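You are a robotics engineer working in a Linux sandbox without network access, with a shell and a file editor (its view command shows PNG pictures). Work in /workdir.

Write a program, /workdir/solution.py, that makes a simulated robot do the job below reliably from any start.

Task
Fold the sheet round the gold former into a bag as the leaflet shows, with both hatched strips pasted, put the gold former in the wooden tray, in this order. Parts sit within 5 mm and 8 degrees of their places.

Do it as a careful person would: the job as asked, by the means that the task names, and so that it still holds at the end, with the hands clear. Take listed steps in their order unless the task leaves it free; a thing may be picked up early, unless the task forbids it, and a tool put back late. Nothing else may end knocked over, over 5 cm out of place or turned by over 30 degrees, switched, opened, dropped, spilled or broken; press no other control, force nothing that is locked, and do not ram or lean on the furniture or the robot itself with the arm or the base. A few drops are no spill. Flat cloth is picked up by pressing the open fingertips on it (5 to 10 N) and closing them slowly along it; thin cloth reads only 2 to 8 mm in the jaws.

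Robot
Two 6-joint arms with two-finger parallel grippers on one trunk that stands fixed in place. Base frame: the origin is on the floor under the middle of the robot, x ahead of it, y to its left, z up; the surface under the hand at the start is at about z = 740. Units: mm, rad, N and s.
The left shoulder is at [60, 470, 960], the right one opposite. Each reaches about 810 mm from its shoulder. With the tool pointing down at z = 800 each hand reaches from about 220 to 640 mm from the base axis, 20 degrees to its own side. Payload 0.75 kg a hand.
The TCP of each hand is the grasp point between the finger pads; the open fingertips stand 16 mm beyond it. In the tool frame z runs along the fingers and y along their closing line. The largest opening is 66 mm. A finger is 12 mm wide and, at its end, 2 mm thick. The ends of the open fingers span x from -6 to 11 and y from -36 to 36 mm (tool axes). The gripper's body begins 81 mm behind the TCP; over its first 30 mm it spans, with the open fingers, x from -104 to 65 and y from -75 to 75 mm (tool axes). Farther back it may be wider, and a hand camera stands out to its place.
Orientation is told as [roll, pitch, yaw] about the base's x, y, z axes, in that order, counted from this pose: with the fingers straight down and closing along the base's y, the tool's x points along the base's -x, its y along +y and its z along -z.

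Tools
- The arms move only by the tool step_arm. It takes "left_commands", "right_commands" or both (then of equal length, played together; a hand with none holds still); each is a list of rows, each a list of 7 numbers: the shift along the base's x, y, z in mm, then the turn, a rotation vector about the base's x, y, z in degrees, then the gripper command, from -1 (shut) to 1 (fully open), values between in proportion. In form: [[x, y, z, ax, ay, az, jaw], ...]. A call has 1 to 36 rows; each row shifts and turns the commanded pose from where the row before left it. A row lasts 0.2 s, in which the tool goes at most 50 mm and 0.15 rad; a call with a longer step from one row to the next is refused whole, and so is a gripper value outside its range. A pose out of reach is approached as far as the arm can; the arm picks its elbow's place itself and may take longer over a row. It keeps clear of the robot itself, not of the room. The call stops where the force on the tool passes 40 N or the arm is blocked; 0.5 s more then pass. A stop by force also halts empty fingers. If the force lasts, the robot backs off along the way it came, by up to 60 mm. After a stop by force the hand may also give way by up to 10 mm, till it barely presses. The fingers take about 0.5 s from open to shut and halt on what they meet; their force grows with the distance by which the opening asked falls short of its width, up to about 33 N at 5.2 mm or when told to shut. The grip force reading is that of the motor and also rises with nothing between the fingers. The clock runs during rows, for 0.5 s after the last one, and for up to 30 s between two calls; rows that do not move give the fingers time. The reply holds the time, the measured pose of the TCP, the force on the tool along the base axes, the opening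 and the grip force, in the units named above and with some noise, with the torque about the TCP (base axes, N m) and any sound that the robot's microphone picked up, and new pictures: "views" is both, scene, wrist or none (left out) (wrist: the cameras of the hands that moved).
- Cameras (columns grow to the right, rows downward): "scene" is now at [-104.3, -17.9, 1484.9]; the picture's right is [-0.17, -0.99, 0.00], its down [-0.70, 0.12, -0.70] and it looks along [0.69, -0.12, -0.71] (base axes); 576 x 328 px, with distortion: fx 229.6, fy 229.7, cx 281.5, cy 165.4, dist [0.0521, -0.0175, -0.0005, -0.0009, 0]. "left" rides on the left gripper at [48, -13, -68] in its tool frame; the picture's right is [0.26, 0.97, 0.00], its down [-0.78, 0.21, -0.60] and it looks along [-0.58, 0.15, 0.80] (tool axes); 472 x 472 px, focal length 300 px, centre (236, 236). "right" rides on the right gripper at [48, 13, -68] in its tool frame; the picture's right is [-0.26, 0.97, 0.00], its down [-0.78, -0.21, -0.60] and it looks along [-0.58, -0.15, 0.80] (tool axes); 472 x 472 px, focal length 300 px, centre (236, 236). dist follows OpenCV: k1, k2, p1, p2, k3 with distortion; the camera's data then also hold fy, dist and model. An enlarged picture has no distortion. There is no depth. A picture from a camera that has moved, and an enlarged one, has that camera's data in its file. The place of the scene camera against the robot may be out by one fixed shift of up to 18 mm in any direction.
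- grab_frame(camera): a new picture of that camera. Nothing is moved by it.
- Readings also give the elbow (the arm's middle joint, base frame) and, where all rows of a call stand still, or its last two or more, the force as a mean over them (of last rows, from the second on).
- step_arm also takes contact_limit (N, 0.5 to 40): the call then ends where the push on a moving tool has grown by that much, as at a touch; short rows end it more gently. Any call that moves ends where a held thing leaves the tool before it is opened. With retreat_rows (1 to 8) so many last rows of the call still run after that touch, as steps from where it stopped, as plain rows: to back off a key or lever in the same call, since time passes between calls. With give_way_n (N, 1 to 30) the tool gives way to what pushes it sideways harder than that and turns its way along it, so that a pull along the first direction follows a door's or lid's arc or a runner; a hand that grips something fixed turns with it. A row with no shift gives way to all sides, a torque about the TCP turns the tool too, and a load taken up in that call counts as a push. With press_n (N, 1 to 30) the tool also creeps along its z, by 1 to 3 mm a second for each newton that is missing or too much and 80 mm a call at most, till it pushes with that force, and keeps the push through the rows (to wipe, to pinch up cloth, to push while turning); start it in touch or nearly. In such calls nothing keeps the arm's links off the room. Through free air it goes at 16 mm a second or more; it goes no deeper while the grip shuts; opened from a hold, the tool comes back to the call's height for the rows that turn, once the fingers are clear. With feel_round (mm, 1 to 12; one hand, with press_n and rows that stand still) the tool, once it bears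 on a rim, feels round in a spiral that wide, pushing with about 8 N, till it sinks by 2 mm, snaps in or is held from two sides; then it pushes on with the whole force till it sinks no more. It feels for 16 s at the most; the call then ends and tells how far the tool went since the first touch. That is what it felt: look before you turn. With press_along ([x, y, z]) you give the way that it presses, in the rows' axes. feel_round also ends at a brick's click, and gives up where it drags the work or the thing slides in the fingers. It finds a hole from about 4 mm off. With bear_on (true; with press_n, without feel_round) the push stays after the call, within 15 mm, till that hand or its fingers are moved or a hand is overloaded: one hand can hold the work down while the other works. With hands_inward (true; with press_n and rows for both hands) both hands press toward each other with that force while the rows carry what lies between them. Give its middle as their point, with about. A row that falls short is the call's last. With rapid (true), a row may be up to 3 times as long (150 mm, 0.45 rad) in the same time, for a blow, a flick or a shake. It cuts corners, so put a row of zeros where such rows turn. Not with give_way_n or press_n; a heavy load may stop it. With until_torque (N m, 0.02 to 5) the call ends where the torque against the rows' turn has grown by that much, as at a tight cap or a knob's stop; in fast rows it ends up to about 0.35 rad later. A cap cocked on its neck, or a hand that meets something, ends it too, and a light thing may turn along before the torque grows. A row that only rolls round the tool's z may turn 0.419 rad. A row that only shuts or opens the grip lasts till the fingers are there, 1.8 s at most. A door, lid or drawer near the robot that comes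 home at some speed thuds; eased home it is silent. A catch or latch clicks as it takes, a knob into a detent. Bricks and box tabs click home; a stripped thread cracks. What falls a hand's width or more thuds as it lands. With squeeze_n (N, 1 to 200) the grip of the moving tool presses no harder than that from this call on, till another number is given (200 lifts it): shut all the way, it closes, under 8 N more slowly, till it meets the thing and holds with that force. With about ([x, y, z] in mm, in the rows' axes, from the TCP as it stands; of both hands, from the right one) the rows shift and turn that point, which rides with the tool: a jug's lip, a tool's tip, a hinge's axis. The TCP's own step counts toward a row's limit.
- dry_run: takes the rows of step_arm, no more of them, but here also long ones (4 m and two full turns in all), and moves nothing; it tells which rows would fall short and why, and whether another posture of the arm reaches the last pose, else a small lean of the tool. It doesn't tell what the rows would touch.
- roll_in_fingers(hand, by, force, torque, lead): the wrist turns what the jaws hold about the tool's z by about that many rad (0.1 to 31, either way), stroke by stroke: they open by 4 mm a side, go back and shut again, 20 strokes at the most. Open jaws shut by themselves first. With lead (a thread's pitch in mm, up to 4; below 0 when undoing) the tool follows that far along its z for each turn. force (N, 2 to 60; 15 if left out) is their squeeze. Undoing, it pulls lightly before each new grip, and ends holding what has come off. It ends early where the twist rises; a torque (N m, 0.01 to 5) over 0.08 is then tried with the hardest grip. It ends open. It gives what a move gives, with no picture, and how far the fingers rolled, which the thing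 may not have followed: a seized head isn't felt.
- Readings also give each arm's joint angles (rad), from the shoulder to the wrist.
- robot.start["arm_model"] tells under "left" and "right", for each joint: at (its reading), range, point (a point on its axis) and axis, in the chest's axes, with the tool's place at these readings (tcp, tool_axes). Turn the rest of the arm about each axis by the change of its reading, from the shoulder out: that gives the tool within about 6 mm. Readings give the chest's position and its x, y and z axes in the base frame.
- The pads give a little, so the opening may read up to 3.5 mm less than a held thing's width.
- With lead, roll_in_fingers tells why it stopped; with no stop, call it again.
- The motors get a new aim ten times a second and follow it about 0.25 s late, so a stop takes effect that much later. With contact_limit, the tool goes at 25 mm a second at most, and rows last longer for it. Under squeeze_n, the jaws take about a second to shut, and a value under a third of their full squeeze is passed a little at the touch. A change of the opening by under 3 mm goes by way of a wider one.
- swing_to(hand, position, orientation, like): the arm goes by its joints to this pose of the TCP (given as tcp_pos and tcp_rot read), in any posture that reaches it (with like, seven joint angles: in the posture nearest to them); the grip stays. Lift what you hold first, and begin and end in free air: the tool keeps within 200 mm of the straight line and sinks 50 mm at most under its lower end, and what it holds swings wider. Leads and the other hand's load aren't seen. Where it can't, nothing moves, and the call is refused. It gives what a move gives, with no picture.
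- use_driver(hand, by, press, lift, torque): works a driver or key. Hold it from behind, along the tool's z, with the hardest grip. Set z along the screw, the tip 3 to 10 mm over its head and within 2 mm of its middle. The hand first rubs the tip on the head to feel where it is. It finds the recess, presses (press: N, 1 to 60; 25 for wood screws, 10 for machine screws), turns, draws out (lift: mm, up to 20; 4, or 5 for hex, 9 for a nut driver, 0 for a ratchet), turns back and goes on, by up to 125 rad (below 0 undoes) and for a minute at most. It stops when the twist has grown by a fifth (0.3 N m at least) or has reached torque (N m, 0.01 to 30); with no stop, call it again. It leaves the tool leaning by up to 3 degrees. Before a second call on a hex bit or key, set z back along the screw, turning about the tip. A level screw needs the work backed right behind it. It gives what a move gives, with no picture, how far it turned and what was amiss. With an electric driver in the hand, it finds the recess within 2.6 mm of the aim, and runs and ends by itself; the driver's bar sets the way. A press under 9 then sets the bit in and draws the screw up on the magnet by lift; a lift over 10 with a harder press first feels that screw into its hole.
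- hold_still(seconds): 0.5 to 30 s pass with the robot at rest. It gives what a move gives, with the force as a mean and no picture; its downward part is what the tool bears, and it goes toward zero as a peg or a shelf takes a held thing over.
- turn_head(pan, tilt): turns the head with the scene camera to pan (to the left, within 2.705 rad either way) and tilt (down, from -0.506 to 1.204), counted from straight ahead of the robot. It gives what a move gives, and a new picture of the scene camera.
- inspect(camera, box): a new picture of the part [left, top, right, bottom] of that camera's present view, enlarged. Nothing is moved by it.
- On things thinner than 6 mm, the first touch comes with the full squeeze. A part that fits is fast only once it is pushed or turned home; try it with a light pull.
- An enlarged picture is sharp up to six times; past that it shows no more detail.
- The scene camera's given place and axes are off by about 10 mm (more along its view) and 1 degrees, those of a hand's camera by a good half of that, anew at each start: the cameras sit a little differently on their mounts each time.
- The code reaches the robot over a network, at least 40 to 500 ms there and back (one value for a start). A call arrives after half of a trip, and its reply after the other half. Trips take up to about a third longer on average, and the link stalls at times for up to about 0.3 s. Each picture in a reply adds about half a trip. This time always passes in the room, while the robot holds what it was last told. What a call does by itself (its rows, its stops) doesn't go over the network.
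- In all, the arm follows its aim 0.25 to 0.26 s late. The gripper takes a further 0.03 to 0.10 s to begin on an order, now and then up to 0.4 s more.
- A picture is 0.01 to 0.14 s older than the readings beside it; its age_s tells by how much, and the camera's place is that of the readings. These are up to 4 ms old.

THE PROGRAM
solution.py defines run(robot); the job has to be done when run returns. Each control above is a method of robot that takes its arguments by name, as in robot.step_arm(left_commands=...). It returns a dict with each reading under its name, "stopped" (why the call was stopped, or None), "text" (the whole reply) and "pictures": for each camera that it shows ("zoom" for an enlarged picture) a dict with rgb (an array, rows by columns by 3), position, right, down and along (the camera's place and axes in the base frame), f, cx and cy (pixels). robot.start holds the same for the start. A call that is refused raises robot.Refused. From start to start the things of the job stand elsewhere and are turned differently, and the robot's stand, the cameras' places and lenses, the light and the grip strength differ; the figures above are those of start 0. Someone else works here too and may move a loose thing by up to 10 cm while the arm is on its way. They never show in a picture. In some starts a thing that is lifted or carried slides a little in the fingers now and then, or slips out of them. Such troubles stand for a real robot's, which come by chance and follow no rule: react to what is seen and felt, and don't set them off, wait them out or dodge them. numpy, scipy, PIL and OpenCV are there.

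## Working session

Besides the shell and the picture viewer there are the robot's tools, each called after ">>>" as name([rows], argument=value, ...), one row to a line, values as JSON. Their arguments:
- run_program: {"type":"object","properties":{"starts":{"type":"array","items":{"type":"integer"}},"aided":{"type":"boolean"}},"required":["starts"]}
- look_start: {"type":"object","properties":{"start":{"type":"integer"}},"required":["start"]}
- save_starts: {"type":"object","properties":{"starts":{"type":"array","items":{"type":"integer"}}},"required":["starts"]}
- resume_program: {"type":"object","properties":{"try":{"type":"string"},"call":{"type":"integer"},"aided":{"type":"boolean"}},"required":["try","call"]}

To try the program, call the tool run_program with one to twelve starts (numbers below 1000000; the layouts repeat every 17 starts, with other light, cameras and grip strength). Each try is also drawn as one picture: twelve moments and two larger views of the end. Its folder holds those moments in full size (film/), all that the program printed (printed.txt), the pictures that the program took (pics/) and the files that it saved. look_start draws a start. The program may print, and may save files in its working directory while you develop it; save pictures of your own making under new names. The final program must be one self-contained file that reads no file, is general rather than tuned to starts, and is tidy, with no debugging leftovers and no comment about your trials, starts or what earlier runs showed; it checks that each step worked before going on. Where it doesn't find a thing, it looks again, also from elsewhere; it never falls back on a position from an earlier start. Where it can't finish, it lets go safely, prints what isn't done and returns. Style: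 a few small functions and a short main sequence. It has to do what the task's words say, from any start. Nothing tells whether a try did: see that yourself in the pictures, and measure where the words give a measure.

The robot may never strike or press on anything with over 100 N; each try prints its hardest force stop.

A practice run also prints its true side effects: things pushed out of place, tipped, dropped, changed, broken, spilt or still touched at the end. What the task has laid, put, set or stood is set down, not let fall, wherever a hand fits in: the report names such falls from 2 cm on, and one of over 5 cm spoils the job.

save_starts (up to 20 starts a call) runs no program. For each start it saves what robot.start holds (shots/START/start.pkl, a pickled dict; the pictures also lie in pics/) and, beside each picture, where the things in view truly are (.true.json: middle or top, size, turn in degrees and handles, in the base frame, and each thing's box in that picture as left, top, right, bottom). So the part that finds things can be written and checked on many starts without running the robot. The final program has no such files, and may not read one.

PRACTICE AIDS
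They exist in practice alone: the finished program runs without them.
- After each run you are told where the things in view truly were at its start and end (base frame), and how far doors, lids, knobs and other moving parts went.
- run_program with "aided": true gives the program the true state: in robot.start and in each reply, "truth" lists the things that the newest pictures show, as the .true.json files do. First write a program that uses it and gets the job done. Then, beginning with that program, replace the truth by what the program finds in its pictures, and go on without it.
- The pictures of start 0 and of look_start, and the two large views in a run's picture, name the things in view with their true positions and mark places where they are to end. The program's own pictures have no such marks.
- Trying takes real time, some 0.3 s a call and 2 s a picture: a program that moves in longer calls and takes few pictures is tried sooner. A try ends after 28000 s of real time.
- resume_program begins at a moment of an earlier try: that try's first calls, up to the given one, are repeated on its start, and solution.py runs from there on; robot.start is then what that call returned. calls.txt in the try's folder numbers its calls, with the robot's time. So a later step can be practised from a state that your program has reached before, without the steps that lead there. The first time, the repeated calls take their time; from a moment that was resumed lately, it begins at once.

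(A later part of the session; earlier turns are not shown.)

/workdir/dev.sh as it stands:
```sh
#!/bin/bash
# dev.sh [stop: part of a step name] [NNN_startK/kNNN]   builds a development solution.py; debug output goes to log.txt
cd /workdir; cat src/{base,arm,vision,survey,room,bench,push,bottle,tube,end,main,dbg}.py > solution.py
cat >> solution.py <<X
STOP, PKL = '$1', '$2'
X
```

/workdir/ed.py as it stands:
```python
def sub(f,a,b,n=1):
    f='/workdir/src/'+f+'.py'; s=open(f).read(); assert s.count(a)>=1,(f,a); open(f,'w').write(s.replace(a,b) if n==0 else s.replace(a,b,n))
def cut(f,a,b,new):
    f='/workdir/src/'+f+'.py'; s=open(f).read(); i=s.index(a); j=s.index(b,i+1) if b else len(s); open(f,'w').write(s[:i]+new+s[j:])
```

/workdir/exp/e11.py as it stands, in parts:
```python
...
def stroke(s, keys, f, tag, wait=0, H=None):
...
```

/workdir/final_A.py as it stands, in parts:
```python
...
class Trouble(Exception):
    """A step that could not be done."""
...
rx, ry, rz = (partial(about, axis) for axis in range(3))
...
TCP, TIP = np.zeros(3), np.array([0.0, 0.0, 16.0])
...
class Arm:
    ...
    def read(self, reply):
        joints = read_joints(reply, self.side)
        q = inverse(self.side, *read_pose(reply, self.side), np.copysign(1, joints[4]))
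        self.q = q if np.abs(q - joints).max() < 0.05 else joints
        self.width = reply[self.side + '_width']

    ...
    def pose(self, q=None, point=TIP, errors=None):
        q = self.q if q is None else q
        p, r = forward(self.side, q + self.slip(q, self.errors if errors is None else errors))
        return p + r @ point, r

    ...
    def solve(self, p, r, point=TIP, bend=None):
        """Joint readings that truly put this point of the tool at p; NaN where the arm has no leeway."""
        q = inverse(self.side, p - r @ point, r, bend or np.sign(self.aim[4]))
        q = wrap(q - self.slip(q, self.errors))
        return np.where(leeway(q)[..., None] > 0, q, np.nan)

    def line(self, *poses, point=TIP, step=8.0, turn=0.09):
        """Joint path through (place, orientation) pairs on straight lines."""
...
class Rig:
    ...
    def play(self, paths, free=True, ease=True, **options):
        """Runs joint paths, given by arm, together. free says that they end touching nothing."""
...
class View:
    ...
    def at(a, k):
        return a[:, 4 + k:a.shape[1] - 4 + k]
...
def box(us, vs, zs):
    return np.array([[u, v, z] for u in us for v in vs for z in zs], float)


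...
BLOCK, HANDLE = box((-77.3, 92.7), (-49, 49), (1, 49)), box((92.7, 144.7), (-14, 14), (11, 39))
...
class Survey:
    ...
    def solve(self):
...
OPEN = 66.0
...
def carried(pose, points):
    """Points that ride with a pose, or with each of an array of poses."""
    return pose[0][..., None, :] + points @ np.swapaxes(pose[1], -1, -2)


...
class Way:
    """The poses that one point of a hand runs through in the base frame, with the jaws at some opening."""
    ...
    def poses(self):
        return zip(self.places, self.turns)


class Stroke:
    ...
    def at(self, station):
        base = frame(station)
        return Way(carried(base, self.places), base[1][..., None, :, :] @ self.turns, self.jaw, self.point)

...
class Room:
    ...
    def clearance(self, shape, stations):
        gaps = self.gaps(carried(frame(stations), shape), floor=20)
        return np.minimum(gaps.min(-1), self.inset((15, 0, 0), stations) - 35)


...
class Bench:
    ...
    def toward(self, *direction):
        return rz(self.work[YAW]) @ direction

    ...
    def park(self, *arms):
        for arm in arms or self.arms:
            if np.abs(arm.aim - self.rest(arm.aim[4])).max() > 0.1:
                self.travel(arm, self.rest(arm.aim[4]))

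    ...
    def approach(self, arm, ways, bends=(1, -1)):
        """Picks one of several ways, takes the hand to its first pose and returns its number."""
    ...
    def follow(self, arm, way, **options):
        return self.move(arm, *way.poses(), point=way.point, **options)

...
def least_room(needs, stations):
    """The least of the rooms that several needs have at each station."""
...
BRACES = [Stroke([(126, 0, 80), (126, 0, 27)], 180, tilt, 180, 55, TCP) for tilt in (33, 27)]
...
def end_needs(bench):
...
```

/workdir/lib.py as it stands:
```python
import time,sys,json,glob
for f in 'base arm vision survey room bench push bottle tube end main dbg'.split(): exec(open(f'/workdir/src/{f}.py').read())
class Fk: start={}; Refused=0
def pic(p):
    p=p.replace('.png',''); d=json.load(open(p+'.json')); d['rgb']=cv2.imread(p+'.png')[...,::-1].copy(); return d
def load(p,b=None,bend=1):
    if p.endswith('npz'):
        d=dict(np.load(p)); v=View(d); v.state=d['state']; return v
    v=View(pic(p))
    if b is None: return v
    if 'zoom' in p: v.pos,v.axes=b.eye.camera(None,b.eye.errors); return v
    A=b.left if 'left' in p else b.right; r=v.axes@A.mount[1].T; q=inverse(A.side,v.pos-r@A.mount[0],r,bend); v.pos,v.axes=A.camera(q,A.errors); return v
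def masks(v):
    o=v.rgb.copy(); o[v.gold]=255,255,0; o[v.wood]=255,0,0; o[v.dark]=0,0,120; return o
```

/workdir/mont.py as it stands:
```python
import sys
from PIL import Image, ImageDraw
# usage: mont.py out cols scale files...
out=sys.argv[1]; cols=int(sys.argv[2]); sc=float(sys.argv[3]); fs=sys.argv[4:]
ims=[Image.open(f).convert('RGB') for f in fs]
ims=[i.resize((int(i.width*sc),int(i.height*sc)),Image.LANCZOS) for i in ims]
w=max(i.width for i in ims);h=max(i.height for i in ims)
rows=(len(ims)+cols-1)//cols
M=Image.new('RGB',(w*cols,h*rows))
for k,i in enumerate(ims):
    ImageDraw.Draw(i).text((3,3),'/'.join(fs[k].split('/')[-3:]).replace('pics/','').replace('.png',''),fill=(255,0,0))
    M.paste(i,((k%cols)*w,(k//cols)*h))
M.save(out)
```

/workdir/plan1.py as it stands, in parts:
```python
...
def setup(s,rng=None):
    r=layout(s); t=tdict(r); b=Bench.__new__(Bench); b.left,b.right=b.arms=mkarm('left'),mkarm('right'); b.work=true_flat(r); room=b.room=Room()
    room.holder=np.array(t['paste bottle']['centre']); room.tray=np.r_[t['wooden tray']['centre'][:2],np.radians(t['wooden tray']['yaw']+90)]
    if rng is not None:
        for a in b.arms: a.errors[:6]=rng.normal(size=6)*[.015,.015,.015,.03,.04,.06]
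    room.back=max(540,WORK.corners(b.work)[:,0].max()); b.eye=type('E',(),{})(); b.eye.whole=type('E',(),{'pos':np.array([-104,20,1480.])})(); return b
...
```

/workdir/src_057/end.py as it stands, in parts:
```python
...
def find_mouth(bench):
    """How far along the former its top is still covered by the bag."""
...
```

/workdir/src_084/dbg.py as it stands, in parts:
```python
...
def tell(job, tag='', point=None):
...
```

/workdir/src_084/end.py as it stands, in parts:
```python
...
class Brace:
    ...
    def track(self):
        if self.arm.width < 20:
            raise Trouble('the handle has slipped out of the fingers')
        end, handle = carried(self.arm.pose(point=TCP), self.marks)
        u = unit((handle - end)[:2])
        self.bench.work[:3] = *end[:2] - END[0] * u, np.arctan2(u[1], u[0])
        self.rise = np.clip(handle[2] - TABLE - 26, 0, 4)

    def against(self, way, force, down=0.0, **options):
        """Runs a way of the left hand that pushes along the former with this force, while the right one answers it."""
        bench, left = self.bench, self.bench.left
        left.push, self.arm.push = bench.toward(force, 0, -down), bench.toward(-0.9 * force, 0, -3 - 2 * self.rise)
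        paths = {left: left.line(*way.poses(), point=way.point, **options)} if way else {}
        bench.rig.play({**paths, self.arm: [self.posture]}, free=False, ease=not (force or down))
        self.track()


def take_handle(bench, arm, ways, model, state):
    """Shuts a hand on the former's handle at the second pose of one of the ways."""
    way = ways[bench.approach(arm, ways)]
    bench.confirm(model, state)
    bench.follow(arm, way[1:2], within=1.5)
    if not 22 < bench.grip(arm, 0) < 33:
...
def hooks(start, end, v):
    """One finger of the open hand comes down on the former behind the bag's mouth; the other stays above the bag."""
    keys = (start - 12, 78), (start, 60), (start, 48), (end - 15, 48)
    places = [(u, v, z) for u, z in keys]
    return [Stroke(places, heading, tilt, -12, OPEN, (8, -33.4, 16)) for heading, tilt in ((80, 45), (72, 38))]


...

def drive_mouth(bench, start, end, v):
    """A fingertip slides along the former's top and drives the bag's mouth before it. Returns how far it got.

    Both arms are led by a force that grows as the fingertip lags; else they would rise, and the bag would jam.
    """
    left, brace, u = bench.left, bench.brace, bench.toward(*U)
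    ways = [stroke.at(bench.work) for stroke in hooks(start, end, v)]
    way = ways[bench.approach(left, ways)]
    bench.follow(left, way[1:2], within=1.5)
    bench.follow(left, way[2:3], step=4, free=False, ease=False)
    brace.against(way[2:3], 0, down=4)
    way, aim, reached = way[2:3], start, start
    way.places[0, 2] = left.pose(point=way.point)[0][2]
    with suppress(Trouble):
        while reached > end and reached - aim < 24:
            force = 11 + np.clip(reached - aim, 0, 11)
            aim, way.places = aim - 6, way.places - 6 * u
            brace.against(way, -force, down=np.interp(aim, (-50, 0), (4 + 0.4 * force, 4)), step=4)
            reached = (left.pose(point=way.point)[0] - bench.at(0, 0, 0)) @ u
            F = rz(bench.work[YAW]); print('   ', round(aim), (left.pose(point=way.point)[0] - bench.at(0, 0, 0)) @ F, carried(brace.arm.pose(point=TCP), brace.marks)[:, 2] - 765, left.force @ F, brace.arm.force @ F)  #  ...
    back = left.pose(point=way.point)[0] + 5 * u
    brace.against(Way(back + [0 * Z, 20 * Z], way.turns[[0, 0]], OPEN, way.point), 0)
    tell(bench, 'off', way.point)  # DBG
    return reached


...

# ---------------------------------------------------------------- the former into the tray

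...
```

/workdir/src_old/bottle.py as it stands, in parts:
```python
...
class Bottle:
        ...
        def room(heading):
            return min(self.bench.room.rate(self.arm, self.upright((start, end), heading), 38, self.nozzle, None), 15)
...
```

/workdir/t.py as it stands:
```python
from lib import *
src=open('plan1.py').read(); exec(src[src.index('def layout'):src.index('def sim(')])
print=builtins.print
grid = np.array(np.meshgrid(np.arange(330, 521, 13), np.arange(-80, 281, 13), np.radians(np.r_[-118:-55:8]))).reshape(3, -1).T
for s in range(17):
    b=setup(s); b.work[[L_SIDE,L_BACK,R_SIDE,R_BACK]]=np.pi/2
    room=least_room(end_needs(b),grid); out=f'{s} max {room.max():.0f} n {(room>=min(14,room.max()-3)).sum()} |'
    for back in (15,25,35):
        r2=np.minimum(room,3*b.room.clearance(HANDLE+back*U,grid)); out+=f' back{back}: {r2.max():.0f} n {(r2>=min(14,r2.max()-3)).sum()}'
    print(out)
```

```bash
cd /workdir; cat > t2.py <<'E'
exec(open('t.py').read().split('for s in range')[0])
for s in (4,11,13,8):
    b=setup(s); b.work[[L_SIDE,L_BACK,R_SIDE,R_BACK]]=np.pi/2
    needs=end_needs(b); room=least_room(needs,grid)
    for k in np.argsort(-room)[:5 if s!=4 else 8]:
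        st=grid[k:k+1]; w=BRACES[0].at(st[0]); u=rz(st[0,2])[:,0]
        reach=[d for d in range(0,41,2) if np.isfinite(b.right.solve(w.places[1]-d*u,w.turns[1],TCP,1)).all()]
        behind=[d for d in range(0,41,2) if b.room.clearance(HANDLE+d*U,st)[0]>0]
        ahead=[d for d in range(-20,41,2) if b.room.clearance(box((-255-d,),(-51,0,51),(1,50)),st)[0]>0]
        print(s,(st[0]*[1,1,57.3]).round(),np.array([n(st)[0] for n in needs]).round().astype(int),'reach',max(reach,default=-1),'behind',max(behind,default=-1),'ahead',max(ahead,default=-99))
E
python t2.py
```

```text
4 [382. 128. -62.] [38 64 78 13  9  4 16  6 45] reach 26 behind 4 ahead 40
4 [343. 141. -78.] [48 25 51  2 11  6 13  3 44] reach 40 behind 0 ahead 40
4 [ 343.  141. -118.] [38 25  1  5 77  3 10 12 46] reach 40 behind 4 ahead 0
4 [369. 141. -86.] [50 51 40  0 36  8 32  1 41] reach 40 behind 0 ahead 2
4 [421. 141. -70.] [ 44 103  67  38  39   0  47   5  39] reach 0 behind 14 ahead 40
4 [369. 128. -62.] [38 51 77 10  3  4 13  0 44] reach 40 behind 4 ahead 40
4 [356. 141. -70.] [44 38 63 21  6  8 13  0 43] reach 40 behind 8 ahead 40
4 [ 356.  141. -118.] [38 38  0  0 83  2 15  8 43] reach 40 behind 6 ahead -2
11 [ 343.  128. -110.] [44 25 11 15 88 11  9 14 49] reach 40 behind 22 ahead 4
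11 [ 356.  128. -110.] [44 38 11 22 94  9 20  8 50] reach 40 behind 16 ahead 10
11 [ 343.  115. -110.] [44 25 14 17 88  4  9 20 49] reach 40 behind 6 ahead 20
11 [ 369.  128. -110.] [ 44  51  10  30 101   6  23   4  49] reach 40 behind 12 ahead 40
11 [ 356.  128. -102.] [48 38 21 13 81  4 22  3 48] reach 40 behind 4 ahead 6
13 [408. 206. -94.] [50 90 17 58 93 19 31 16 48] reach 40 behind 18 ahead 26
13 [421. 206. -94.] [ 50 103  17  63 100  16  29  20  49] reach 34 behind 20 ahead 26
13 [434. 193. -94.] [ 50 116  19  30 106  15  26  20  50] reach 38 behind 10 ahead 40
13 [421. 193. -94.] [ 50 103  19  25 100  15  28  20  49] reach 40 behind 8 ahead 40
13 [343. 206. -86.] [50 25 29 33 48 14 23 17 44] reach 40 behind 10 ahead 26
8 [ 395.  115. -102.] [ 48  77  21  54 100  21  24  20  51] reach 40 behind 22 ahead 22
8 [369. 115. -78.] [48 51 56 50 49 24 29 20 46] reach 40 behind 20 ahead 18
8 [343. 102. -86.] [50 25 47 32 48 18 23 20 46] reach 40 behind 10 ahead 30
8 [ 382.  115. -102.] [48 64 22 46 94 22 26 18 50] reach 40 behind 22 ahead 16
8 [ 408.  115. -102.] [ 48  90  21  63 107  20  21  18  53] reach 40 behind 22 ahead 40
```

```bash
cd /workdir; python - <<'E'
from ed import *
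sub('end','''    def against(self, way, force, down=0.0, **options):
        """Runs a way of the left hand that pushes along the former with this force, while the right one answers it."""
        bench, left = self.bench, self.bench.left
        left.push, self.arm.push = bench.toward(force, 0, -down), bench.toward(-0.9 * force, 0, -3 - 2 * self.rise)
        paths = {left: left.line(*way.poses(), point=way.point, **options)} if way else {}
        bench.rig.play({**paths, self.arm: [self.posture]}, free=False, ease=not (force or down))
        self.track()
''','''    def against(self, way, force, down=0.0, **options):
        """Runs a way of the left hand that pushes along the former with this force, while the right one answers it."""
        bench, left = self.bench, self.bench.left
        left.push, self.arm.push = bench.toward(force, 0, -down), bench.toward(-0.9 * force, 0, -3 - 2 * self.rise)
        path = left.line(*way.poses(), point=way.point, **options) if way else [left.aim]
        bench.rig.play({left: path, self.arm: [self.posture]}, free=False, ease=not (force or down))
        self.track()

    def slide(self, distance, force=0.0, down=0.0):
        """Moves the former along its length, while the left hand stands."""
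        p, r = self.arm.pose(self.posture, TCP)
        self.posture = self.arm.line((p + self.bench.toward(distance, 0, 0), r), point=TCP)[-1]
        self.against(None, force, down)
''')
cut('end','def drive_mouth','# ---------------------------------------------------------------- the former into','''class Hook:
    """A fingertip of the left hand that rests on the former's top, behind the bag's mouth."""

    def __init__(self, bench, start, end, v):
        self.bench, self.arm, self.brace, self.end = bench, bench.left, bench.brace, end
        ways = [stroke.at(bench.work) for stroke in hooks(start, end, v)]
        way = ways[bench.approach(self.arm, ways)]
        self.way = way[2:3]
        bench.follow(self.arm, way[1:2], within=1.5)
        bench.follow(self.arm, self.way, step=4, free=False, ease=False)
        self.brace.against(self.way, 0, down=4)
        self.way.places[0, 2] = self.tip()[2]

    def tip(self):
        return self.arm.pose(point=self.way.point)[0]

    def along(self, place):
        return (place - self.bench.at(0, 0, 0)) @ self.bench.toward(*U)

    def log(self):  # DBG
        bench, brace = self.bench, self.brace; F = rz(bench.work[YAW]); print('   ', round(self.along(self.way.places[0])), (self.tip() - bench.at(0, 0, 0)) @ F, carried(brace.arm.pose(point=TCP), brace.marks)[:, 2] - 765, self.arm.force @ F, brace.arm.force @ F, bench.work[:3] * [1, 1, 57.3])  # DBG
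    def drive(self):
        """Drives the mouth before it, and tells whether it got to its end.

        Both arms are led by a force that grows as the fingertip lags; else they would rise, and the bag would jam.
        """
        lag = 0
        with suppress(Trouble):
            while self.along(self.tip()) > self.end and lag < 24:
                self.way, force = self.way + self.bench.toward(-6, 0, 0), 11 + np.clip(lag, 0, 11)
                down = np.interp(self.along(self.way.places[0]), (-50, 0), (4 + 0.4 * force, 4))
                self.brace.against(self.way, -force, down, step=4)
                lag = self.along(self.tip()) - self.along(self.way.places[0])
                self.log()  # DBG
        return self.along(self.tip()) <= self.end

    def strip(self):
        """Holds the bag back while the last of the former is drawn out; a pushing arm would fling it away."""
        self.arm.aim = self.arm.q
        with suppress(Trouble):
            for _ in range(12):
                if self.along(self.tip()) > -82:
                    self.brace.slide(4, -12, down=9)
                    self.log()  # DBG

    def leave(self):
        back = self.tip() + self.bench.toward(5, 0, 0)
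        self.brace.against(Way(back + [0 * Z, 20 * Z], self.way.turns[[0, 0]], OPEN, self.way.point), 0)
        tell(self.bench, 'off', self.way.point)  # DBG


def make_room(bench):
    """Slides the work away from what stands behind the handle, as far as the arm reaches and the bag will have room."""
    with suppress(Trouble):
        for _ in range(6):
            shapes = HANDLE, box((-232,), (-51, 0, 51), (1,))
            behind, ahead = (bench.room.clearance(shape, bench.work[:3]) for shape in shapes)
            print('   room', behind, ahead)  # DBG
            if behind - 32 < min(ahead - 5, 0):
                bench.brace.slide(-5)


def push_bag_off(bench):
    """The push begins beside the right hand and ends on the middle line, where it does not cock the bag."""
    for _ in range(7):
        bench.park(bench.left)
        mouth = find_mouth(bench)
        if mouth < -72:
            return
        make_room(bench)
        hook = Hook(bench, min(mouth + 5, 88), 58, -25) if mouth > 58 else Hook(bench, mouth + 8, -60, 0)
        if hook.drive() and mouth <= 58:
            hook.strip()
        hook.leave()
    raise Trouble('the bag does not come off the former')


''')
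E
./dev.sh "taking" 084_start220/k275; ls runs/084_start220/k*
```

```text
runs/084_start220/k009.pkl
runs/084_start220/k039.pkl
runs/084_start220/k085.pkl
runs/084_start220/k127.pkl
runs/084_start220/k137.pkl
runs/084_start220/k153.pkl
runs/084_start220/k185.pkl
runs/084_start220/k224.pkl
runs/084_start220/k275.pkl
runs/084_start220/k324.pkl
runs/084_start220/k332.pkl
runs/084_start220/k362.pkl
```

>>> resume_program(try="084_start220", call=275, aided=true)

```text
start 220: the program ran to its end; ended at 787 s after 66 calls; force stops 0; side effects: none; picture: runs/086_start220/film.png
truly, at the start (base frame, mm): white scored sheet middle [377.0, 256.0, 740.0], turned -1.0 degrees; gold former middle [377.0, 290.0, 765.0], turned -1.0 degrees; tray top [358.0, -157.0, 745.0], turned -63.0 degrees; paste bottle middle [380.0, 480.0, 821.0], turned -90.0 degrees; white scored sheet left side flap middle [303.0, 258.0, 745.0], turned to 11.4 degrees (shut 90.0, open 0.0); white scored sheet left back flap middle [249.0, 259.0, 760.0], turned to 6.4 degrees (shut 90.0, open 0.0); white scored sheet right side flap middle [452.0, 257.0, 746.0], turned to 11.4 degrees (shut 90.0, open 0.0); white scored sheet right back flap middle [506.0, 256.0, 760.0], turned to 6.4 degrees (shut 90.0, open 0.0); white scored sheet bottom flap middle [376.0, 154.0, 748.0], turned to 19.9 degrees (shut 90.0, open 0.0); white scored sheet left tuck flap middle [302.0, 165.0, 745.0], turned to -0.0 degrees (shut 90.0, open 0.0); white scored sheet left point flap middle [250.0, 162.0, 759.0], turned to -0.0 degrees (shut 90.0, open 0.0); white scored sheet right tuck flap middle [451.0, 163.0, 746.0], turned to -0.0 degrees (shut 90.0, open 0.0); wooden tray middle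 [358.0, -157.0, 750.0], turned -63.0 degrees; white scored sheet right point flap middle [504.0, 159.0, 759.0], turned to -0.0 degrees (shut 90.0, open 0.0); leaflet middle [675.0, 254.0, 873.0], turned -85.0 degrees
truly, at the end (base frame, mm): white scored sheet middle [351.0, 305.0, 740.0], turned -163.0 degrees; gold former middle [420.0, 98.0, 764.0], turned -165.0 degrees; tray top [358.0, -157.0, 745.0], turned -63.0 degrees; paste bottle middle [381.0, 481.0, 821.0], turned -89.0 degrees; white scored sheet right point flap middle [307.0, 375.0, 776.0], turned to 88.7 degrees (shut 90.0, open 0.0); white scored sheet left back flap middle [369.0, 309.0, 790.0], turned to 89.3 degrees (shut 90.0, open 0.0); white scored sheet bottom flap middle [327.0, 383.0, 763.0], turned to 88.8 degrees (shut 90.0, open 0.0); white scored sheet right back flap middle [333.0, 298.0, 791.0], turned to 90.7 degrees (shut 90.0, open 0.0); white scored sheet right tuck flap middle [293.0, 369.0, 766.0], turned to 88.7 degrees (shut 90.0, open 0.0); white scored sheet left side flap middle [399.0, 318.0, 766.0], turned to 91.5 degrees (shut 90.0, open 0.0); white scored sheet right side flap middle [304.0, 288.0, 766.0], turned to 90.2 degrees (shut 90.0, open 0.0); leaflet middle [675.0, 254.0, 873.0], turned -85.0 degrees
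truly, parts that move: white scored sheet left side flap turns from 90 (shut) to 0 (open) degrees: 11.4 at the start, 11.4 to 91.7 on the way, 91.5 at the end; white scored sheet left back flap turns from 90 (shut) to 0 (open) degrees: 6.4 at the start, 6.4 to 89.3 on the way, 89.3 at the end; white scored sheet right side flap turns from 90 (shut) to 0 (open) degrees: 11.4 at the start, 8.9 to 90.2 on the way, 90.2 at the end; white scored sheet right back flap turns from 90 (shut) to 0 (open) degrees: 6.4 at the start, 5.1 to 90.9 on the way, 90.7 at the end; white scored sheet bottom flap turns from 90 (shut) to 0 (open) degrees: 19.9 at the start, 16.5 to 88.9 on the way, 88.8 at the end; white scored sheet left tuck flap turns from 90 (shut) to 0 (open) degrees: -0 at the start, -0 to 89.9 on the way, 88.7 at the end; white scored sheet left point flap turns from 90 (shut) to 0 (open) degrees: -0 at the start, -0 to 90.6 on the way, 88.8 at the end; white scored sheet right tuck flap turns from 90 (shut) to 0 (open) degrees: -0 at the start, -0 to 89.8 on the way, 88.7 at the end
```

```bash
cd /workdir; r=$(ls -d runs/* | tail -1); echo $r; cat $r/log.txt | sed 's/  */ /g' | cut -c1-170 | uniq | awk 'NR<14 || NR>26'
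```

```text
runs/086_start220
== hold_tube t=667 92 89 90 91 89 89 89 89 89 | sheet [-1.1 1.1 0. ] 1 t0 | former [-1.6 0.9 0. ] 1 t0 (276)
 mouth 84
 room 6.126538907310206 85.97512587179173
 room 9.48450632902609 82.3543070954896
 room 15.210007354492546 76.884650797122
 room 18.907851094407505 72.73608639071908
 room 22.95794405774447 68.67195166520638
 room 29.629547861754403 62.25759676296873
 84 [ 82.4 -24.1 50.1] [-0.5 -0.3] [21.8 1.9 -1.4] [-10.9 8.6 1.7] [403.8 145. -74.1]
 81 [ 80.2 -23.5 50.2] [ 0.1 -0.4] [22.1 0.3 -1.9] [-12.2 7.3 -1. ] [401.5 147.8 -74.4]
 78 [ 78. -23.5 50.5] [ 1.3 -0. ] [22.9 1.2 -3.5] [-12.9 4.7 -0.5] [399.4 149.9 -74.5]
 73 [ 74.5 -23.1 50.5] [2. 0.3] [23.1 0.1 -2.6] [-13.2 4.6 0.2] [397.9 151. -74.5]
 68 [ 67.2 -22.9 50.6] [ 1.9 -0. ] [22.8 -0.4 -2.3] [-17. 10.7 0. ] [397.3 151. -74.4]
 8 [ 6.2 1.7 50.4] [-0.5 -0.1] [20. 1.3 -2.1] [-7.2 -2.4 -1.1] [396.4 149.5 -73.8]
 2 [ 0.9 1.9 50.3] [-0.6 -0.2] [19.6 0.5 -2.1] [-7. -2.7 -0.4] [396.8 149.2 -73.8]
 -4 [-5. 1.6 50.3] [-0.6 -0.2] [19. -0.4 -2.1] [-7.7 -2.9 0.7] [396.9 149.2 -73.8]
 -10 [-11.5 1.8 50.1] [-0.6 -0.2] [19.1 0.3 -2.7] [-7.7 -3.4 -0.2] [396.6 149.4 -73.8]
 -16 [-17.4 1.7 50.3] [-0.6 -0.2] [19.1 1.3 -1.2] [-8. -2.5 -0.7] [396.1 149.6 -73.7]
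 -21 [-23.2 1.8 50.5] [-0.7 -0.3] [18.8 1.9 -1.6] [-7.9 -2.3 -0.9] [395.8 149.8 -73.7]
 -27 [-29.3 1.7 50.5] [-0.7 -0.3] [19.1 0.4 -1.3] [-8.3 -2. 0.4] [395.9 149.7 -73.7]
 -34 [-35. 1.9 50.4] [-0.7 -0.3] [18.1 0.3 -0.5] [-8.3 -1.4 0.3] [396.1 149.6 -73.7]
 -39 [-40.8 2.2 50.2] [-0.5 -0.3] [19.1 0.8 0.3] [-8.4 -2.2 0.4] [395.6 149.7 -73.6]
 -45 [-45.9 2.1 50.1] [-0.3 -0.3] [19.9 1.3 0.5] [-9.4 -2.2 0.6] [395.1 150.1 -73.6]
 -51 [-51.3 1.6 50.2] [-0.4 -0.4] [19.7 1.2 1.3] [-9.8 1.3 0.3] [395.1 150.1 -73.6]
 -57 [-57.5 2.1 50.3] [-0.3 -0.3] [20.2 0.2 0.4] [-10. -0.1 -0.8] [394.6 150. -73.5]
 -63 [-62.5 2.2 50.2] [-0.4 -0.4] [19.7 1.5 1.4] [-9.2 0.5 0.2] [394.8 149.8 -73.5]
 -65 [-65.7 2.1 50.3] [-0.4 -1.3] [19.1 5.1 2.5] [-21.8 16.4 -5.3] [395.3 147.5 -73.7]
 -68 [-69. 1.9 50.3] [-0.3 -1.3] [18. 5.8 3.9] [-18.7 14. -4.6] [396.1 144.5 -73.7]
 -73 [-73.6 2.2 50.3] [ 0.1 -1.3] [16.7 5.1 3.9] [-18.8 12.4 -4.7] [396.9 140.1 -73.7]
 -95 [-107.5 -15.8 44.3] [-1.6 -1.1] [1.8 0.3 3.3] [-8. 14.3 -3.3] [417.9 123.1 -75.2]
off t=765 92 89 90 91 89 89 89 89 89 | sheet [-186.1 -8.2 0. ] 1 t0 | former [-2.8 2.7 -1. ] -1 t0 tip [-99.4 -7.7 62.1] F [-5.4 -0.7 -0.3] [-0.1 1.5 0.6] (333)
 mouth -77
== taking the bag off the former t=772 92 89 90 91 89 89 89 89 89 | sheet [-186.1 -8.2 0. ] 1 t0 | former [-2.8 2.7 -1. ] -1 t0 (336)
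```

```bash
cd /workdir; grep -h '== pasting and closing' runs/084_start217/log.txt runs/083_start213/log.txt | awk '{print $NF}'; ls runs/084_start217/k* runs/083_start213/k* | tr '\n' ' ' | sed 's/runs.08._start...//g'; echo; awk '$4!="step_arm"{printf "%s:%s ", $1,substr($4,1,4)}' runs/085_start221/calls.txt | cut -c500-1100; echo;  ls runs/085_start221/pics/*zoom.png | xargs -n1 basename | tr '\n' ' ' | sed 's/_zoom.png//g'
```

```text
(302)
(275)
/k009.pkl /k037.pkl /k065.pkl /k108.pkl /k118.pkl /k134.pkl /k174.pkl /k214.pkl /k276.pkl /k327.pkl /k335.pkl /k365.pkl /k009.pkl /k038.pkl /k093.pkl /k134.pkl /k144.pkl /k160.pkl /k211.pkl /k250.pkl /k303.pkl /k353.pkl /k361.pkl /k390.pkl 
5:grab 173:grab 175:insp 176:insp 178:grab 181:grab 183:grab 185:grab 186:insp 190:grab 193:grab 195:grab 196:insp 198:grab 199:insp 202:grab 205:grab 207:grab 208:insp 210:grab 211:insp 214:grab 217:grab 219:grab 220:insp 221:grab 224:grab 227:grab 229:grab 231:grab 233:grab 236:grab 238:grab 240:grab 242:grab 244:grab 252:insp 253:insp 254:insp 255:insp 257:insp 262:insp 263:insp 265:grab 269:grab 271:grab 273:grab 274:insp 278:grab 281:grab 283:grab 284:insp 286:grab 287:insp 289:grab 292:grab 294:grab 295:insp 297:grab 298:insp 300:grab 303:grab 305:grab 306:insp 307:grab 310:grab 313:grab 

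004 005 006 007 008 009 034 035 036 051 054 055 056 057 058 059 062 068 069 070 071 072 084 097 119 128 141 145 146 147 148 150 156 157 158 160 166 167 168 171 211 212 223 234 237 246 250 259 293 294 295 296 298 303 304 316 326 330 338 341 350 374 375 376 377 379 383 384 395 406 409 417 448 492 498 499 500 501 503 507 509 511 513 515 517 519 521 522 526 
```

```bash
cd /workdir; P=runs/085_start221/pics; python mont.py m.png 3 0.8 $P/234_zoom.png $P/246_zoom.png $P/259_zoom.png $P/326_zoom.png $P/406_zoom.png $P/417_zoom.png; ./dev.sh "taking" 084_start217/k303
```

```text
(no output)
```

View /workdir/m.png

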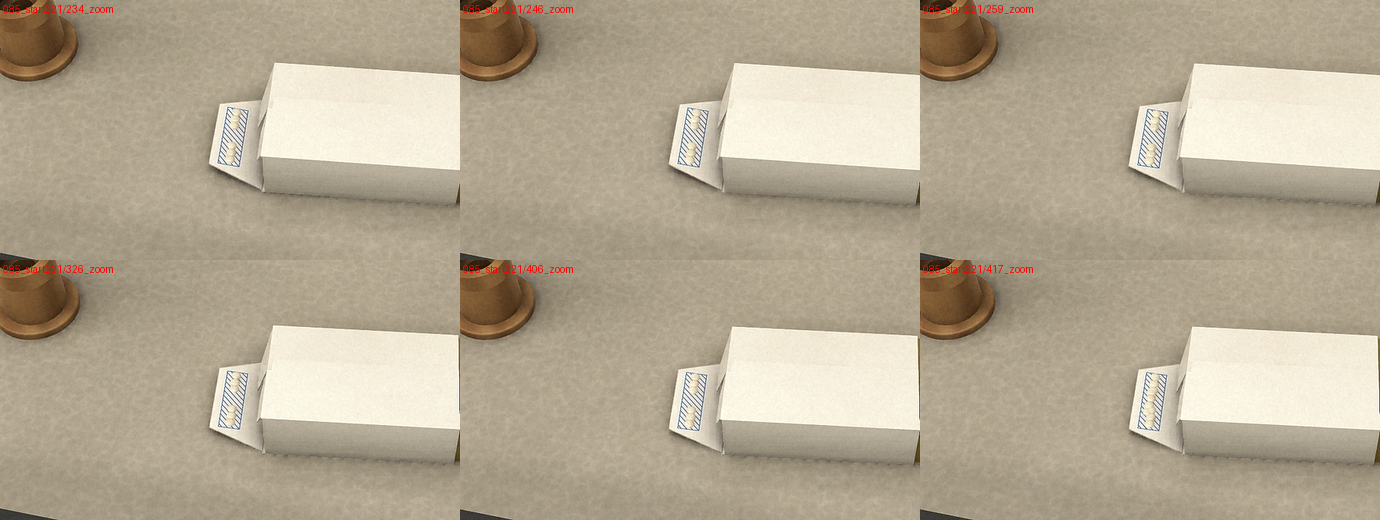

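>>> resume_program(try="084_start217", call=303, aided=true)

```text
start 217: the program ran to its end; ended at 831 s after 63 calls; force stops 0; side effects: none; picture: runs/087_start217/film.png
truly, at the start (base frame, mm): white scored sheet middle [439.0, 254.0, 740.0], turned 119.0 degrees; gold former middle [409.0, 238.0, 765.0], turned 119.0 degrees; tray top [399.0, -35.0, 745.0], turned -98.0 degrees; paste bottle middle [380.0, 530.0, 821.0], turned -90.0 degrees; wooden tray middle [399.0, -35.0, 750.0], turned -98.0 degrees; white scored sheet right back flap middle [375.0, 367.0, 760.0], turned to 6.4 degrees (shut 90.0, open 0.0); white scored sheet right point flap middle [461.0, 412.0, 759.0], turned to -0.0 degrees (shut 90.0, open 0.0); white scored sheet right tuck flap middle [483.0, 365.0, 746.0], turned to -0.0 degrees (shut 90.0, open 0.0); white scored sheet right side flap middle [401.0, 320.0, 746.0], turned to 11.4 degrees (shut 90.0, open 0.0); white scored sheet bottom flap middle [528.0, 304.0, 748.0], turned to 19.9 degrees (shut 90.0, open 0.0); white scored sheet left back flap middle [499.0, 142.0, 760.0], turned to 6.4 degrees (shut 90.0, open 0.0); white scored sheet left tuck flap middle [555.0, 234.0, 745.0], turned to -0.0 degrees (shut 90.0, open 0.0); white scored sheet left side flap middle [473.0, 188.0, 745.0], turned to 11.4 degrees (shut 90.0, open 0.0); white scored sheet left point flap middle [583.0, 190.0, 759.0], turned to -0.0 degrees (shut 90.0, open 0.0); leaflet middle [728.0, 348.0, 873.0], turned -88.0 degrees; finished printed bag middle [760.0, -80.0, 820.0], turned -98.0 degrees
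truly, at the end (base frame, mm): white scored sheet middle [311.0, 382.0, 740.0], turned -170.0 degrees; gold former middle [355.0, 174.0, 764.0], turned -173.0 degrees; tray top [399.0, -35.0, 745.0], turned -98.0 degrees; paste bottle middle [381.0, 531.0, 821.0], turned -90.0 degrees; white scored sheet left back flap middle [330.0, 384.0, 790.0], turned to 89.9 degrees (shut 90.0, open 0.0); white scored sheet right back flap middle [293.0, 378.0, 792.0], turned to 89.5 degrees (shut 90.0, open 0.0); white scored sheet left tuck flap middle [333.0, 466.0, 765.0], turned to 88.8 degrees (shut 90.0, open 0.0); white scored sheet right point flap middle [277.0, 458.0, 776.0], turned to 88.9 degrees (shut 90.0, open 0.0); white scored sheet left side flap middle [360.0, 389.0, 766.0], turned to 90.9 degrees (shut 90.0, open 0.0); white scored sheet bottom flap middle [297.0, 463.0, 763.0], turned to 89.2 degrees (shut 90.0, open 0.0); white scored sheet right tuck flap middle [262.0, 454.0, 766.0], turned to 88.7 degrees (shut 90.0, open 0.0); white scored sheet right side flap middle [263.0, 372.0, 766.0], turned to 90.7 degrees (shut 90.0, open 0.0); leaflet middle [728.0, 348.0, 873.0], turned -88.0 degrees
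truly, parts that move: white scored sheet right back flap turns from 90 (shut) to 0 (open) degrees: 6.4 at the start, 6.2 to 89.6 on the way, 89.5 at the end; white scored sheet right point flap turns from 90 (shut) to 0 (open) degrees: -0 at the start, -0 to 90.6 on the way, 88.9 at the end; white scored sheet right tuck flap turns from 90 (shut) to 0 (open) degrees: -0 at the start, -0 to 89.9 on the way, 88.7 at the end; white scored sheet right side flap turns from 90 (shut) to 0 (open) degrees: 11.4 at the start, 10.5 to 91 on the way, 90.7 at the end; white scored sheet bottom flap turns from 90 (shut) to 0 (open) degrees: 19.9 at the start, 16 to 89.2 on the way, 89.2 at the end; white scored sheet left back flap turns from 90 (shut) to 0 (open) degrees: 6.4 at the start, 6.4 to 89.9 on the way, 89.9 at the end; white scored sheet left tuck flap turns from 90 (shut) to 0 (open) degrees: -0 at the start, -0 to 89.9 on the way, 88.8 at the end; white scored sheet left side flap turns from 90 (shut) to 0 (open) degrees: 11.4 at the start, 11 to 91.1 on the way, 90.9 at the end
```

```bash
cd /workdir; r=$(ls -d runs/* | tail -1); echo $r; cat $r/log.txt | sed 's/  */ /g' | cut -c1-170 | uniq > /tmp/l; grep room /tmp/l | cut -c1-40 | tr '\n' ' '; tail -12 /tmp/l
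```

```text
runs/087_start217
 room 22.771842181161432 42.358490762589  room 27.066344936040508 37.616839419673  room 32.15261890073299 33.1032148331930  room 33.391482573441166 31.737730144618  -49 [-45.5 0.7 50.8] [-0.5 0. ] [23. 2.2 0.6] [-9.1 -3.5 0.4] [341. 221.7 -81.8]
 -53 [-47. 0.8 51.2] [0.4 0.7] [24.2 1.3 -1.3] [-7.9 -6.9 0.6] [340.2 223.5 -82.2]
 -57 [-49.3 1.2 51.1] [1.3 1. ] [28.8 1.1 2.3] [-22.8 3.7 0.9] [337.8 225.7 -82.3]
 -64 [-58.4 2. 51.2] [0.6 1.2] [25.4 -0.4 2.8] [-9.9 -7.4 -0.4] [338.3 225.1 -82.2]
 -69 [-60.8 2.4 51.1] [1.1 1.4] [29.6 -0. 1.2] [-24. 5.2 0.8] [337.7 225.5 -82.3]
 -75 [-65.9 2.9 51. ] [-1.1 -0.7] [12.9 2.2 9.8] [-22.7 9.3 0.8] [338. 219.4 -82. ]
 -78 [-69. 3. 51.] [-1.9 -1.1] [10.4 3.6 8.7] [-21.2 7.6 -0.5] [338.7 216.6 -81.7]
 -83 [-74.6 2.5 50.9] [-1.9 -1. ] [11.2 2.3 7.5] [-19.4 8.4 0.3] [340. 211.3 -81.6]
 -97 [-98.9 -14.2 44.4] [-3.1 -0.9] [1.5 0. 2.9] [-12.7 9.6 0.2] [354.9 199.6 -82.7]
off t=808 91 90 91 90 89 89 89 89 89 | sheet [-182.9 -18.9 0. ] 3 t0 | former [-3.6 -0.4 -1. ] -0 t0 tip [-93.6 -14.8 60.8] F [-0.7 -2.2 -4.3] [-2. 3.1 1.6] (358)
 mouth -77
== taking the bag off the former t=816 91 90 91 90 89 89 89 89 89 | sheet [-182.9 -18.9 0. ] 3 t0 | former [-4.7 -1.3 -1. ] -0 t0 (361)
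```

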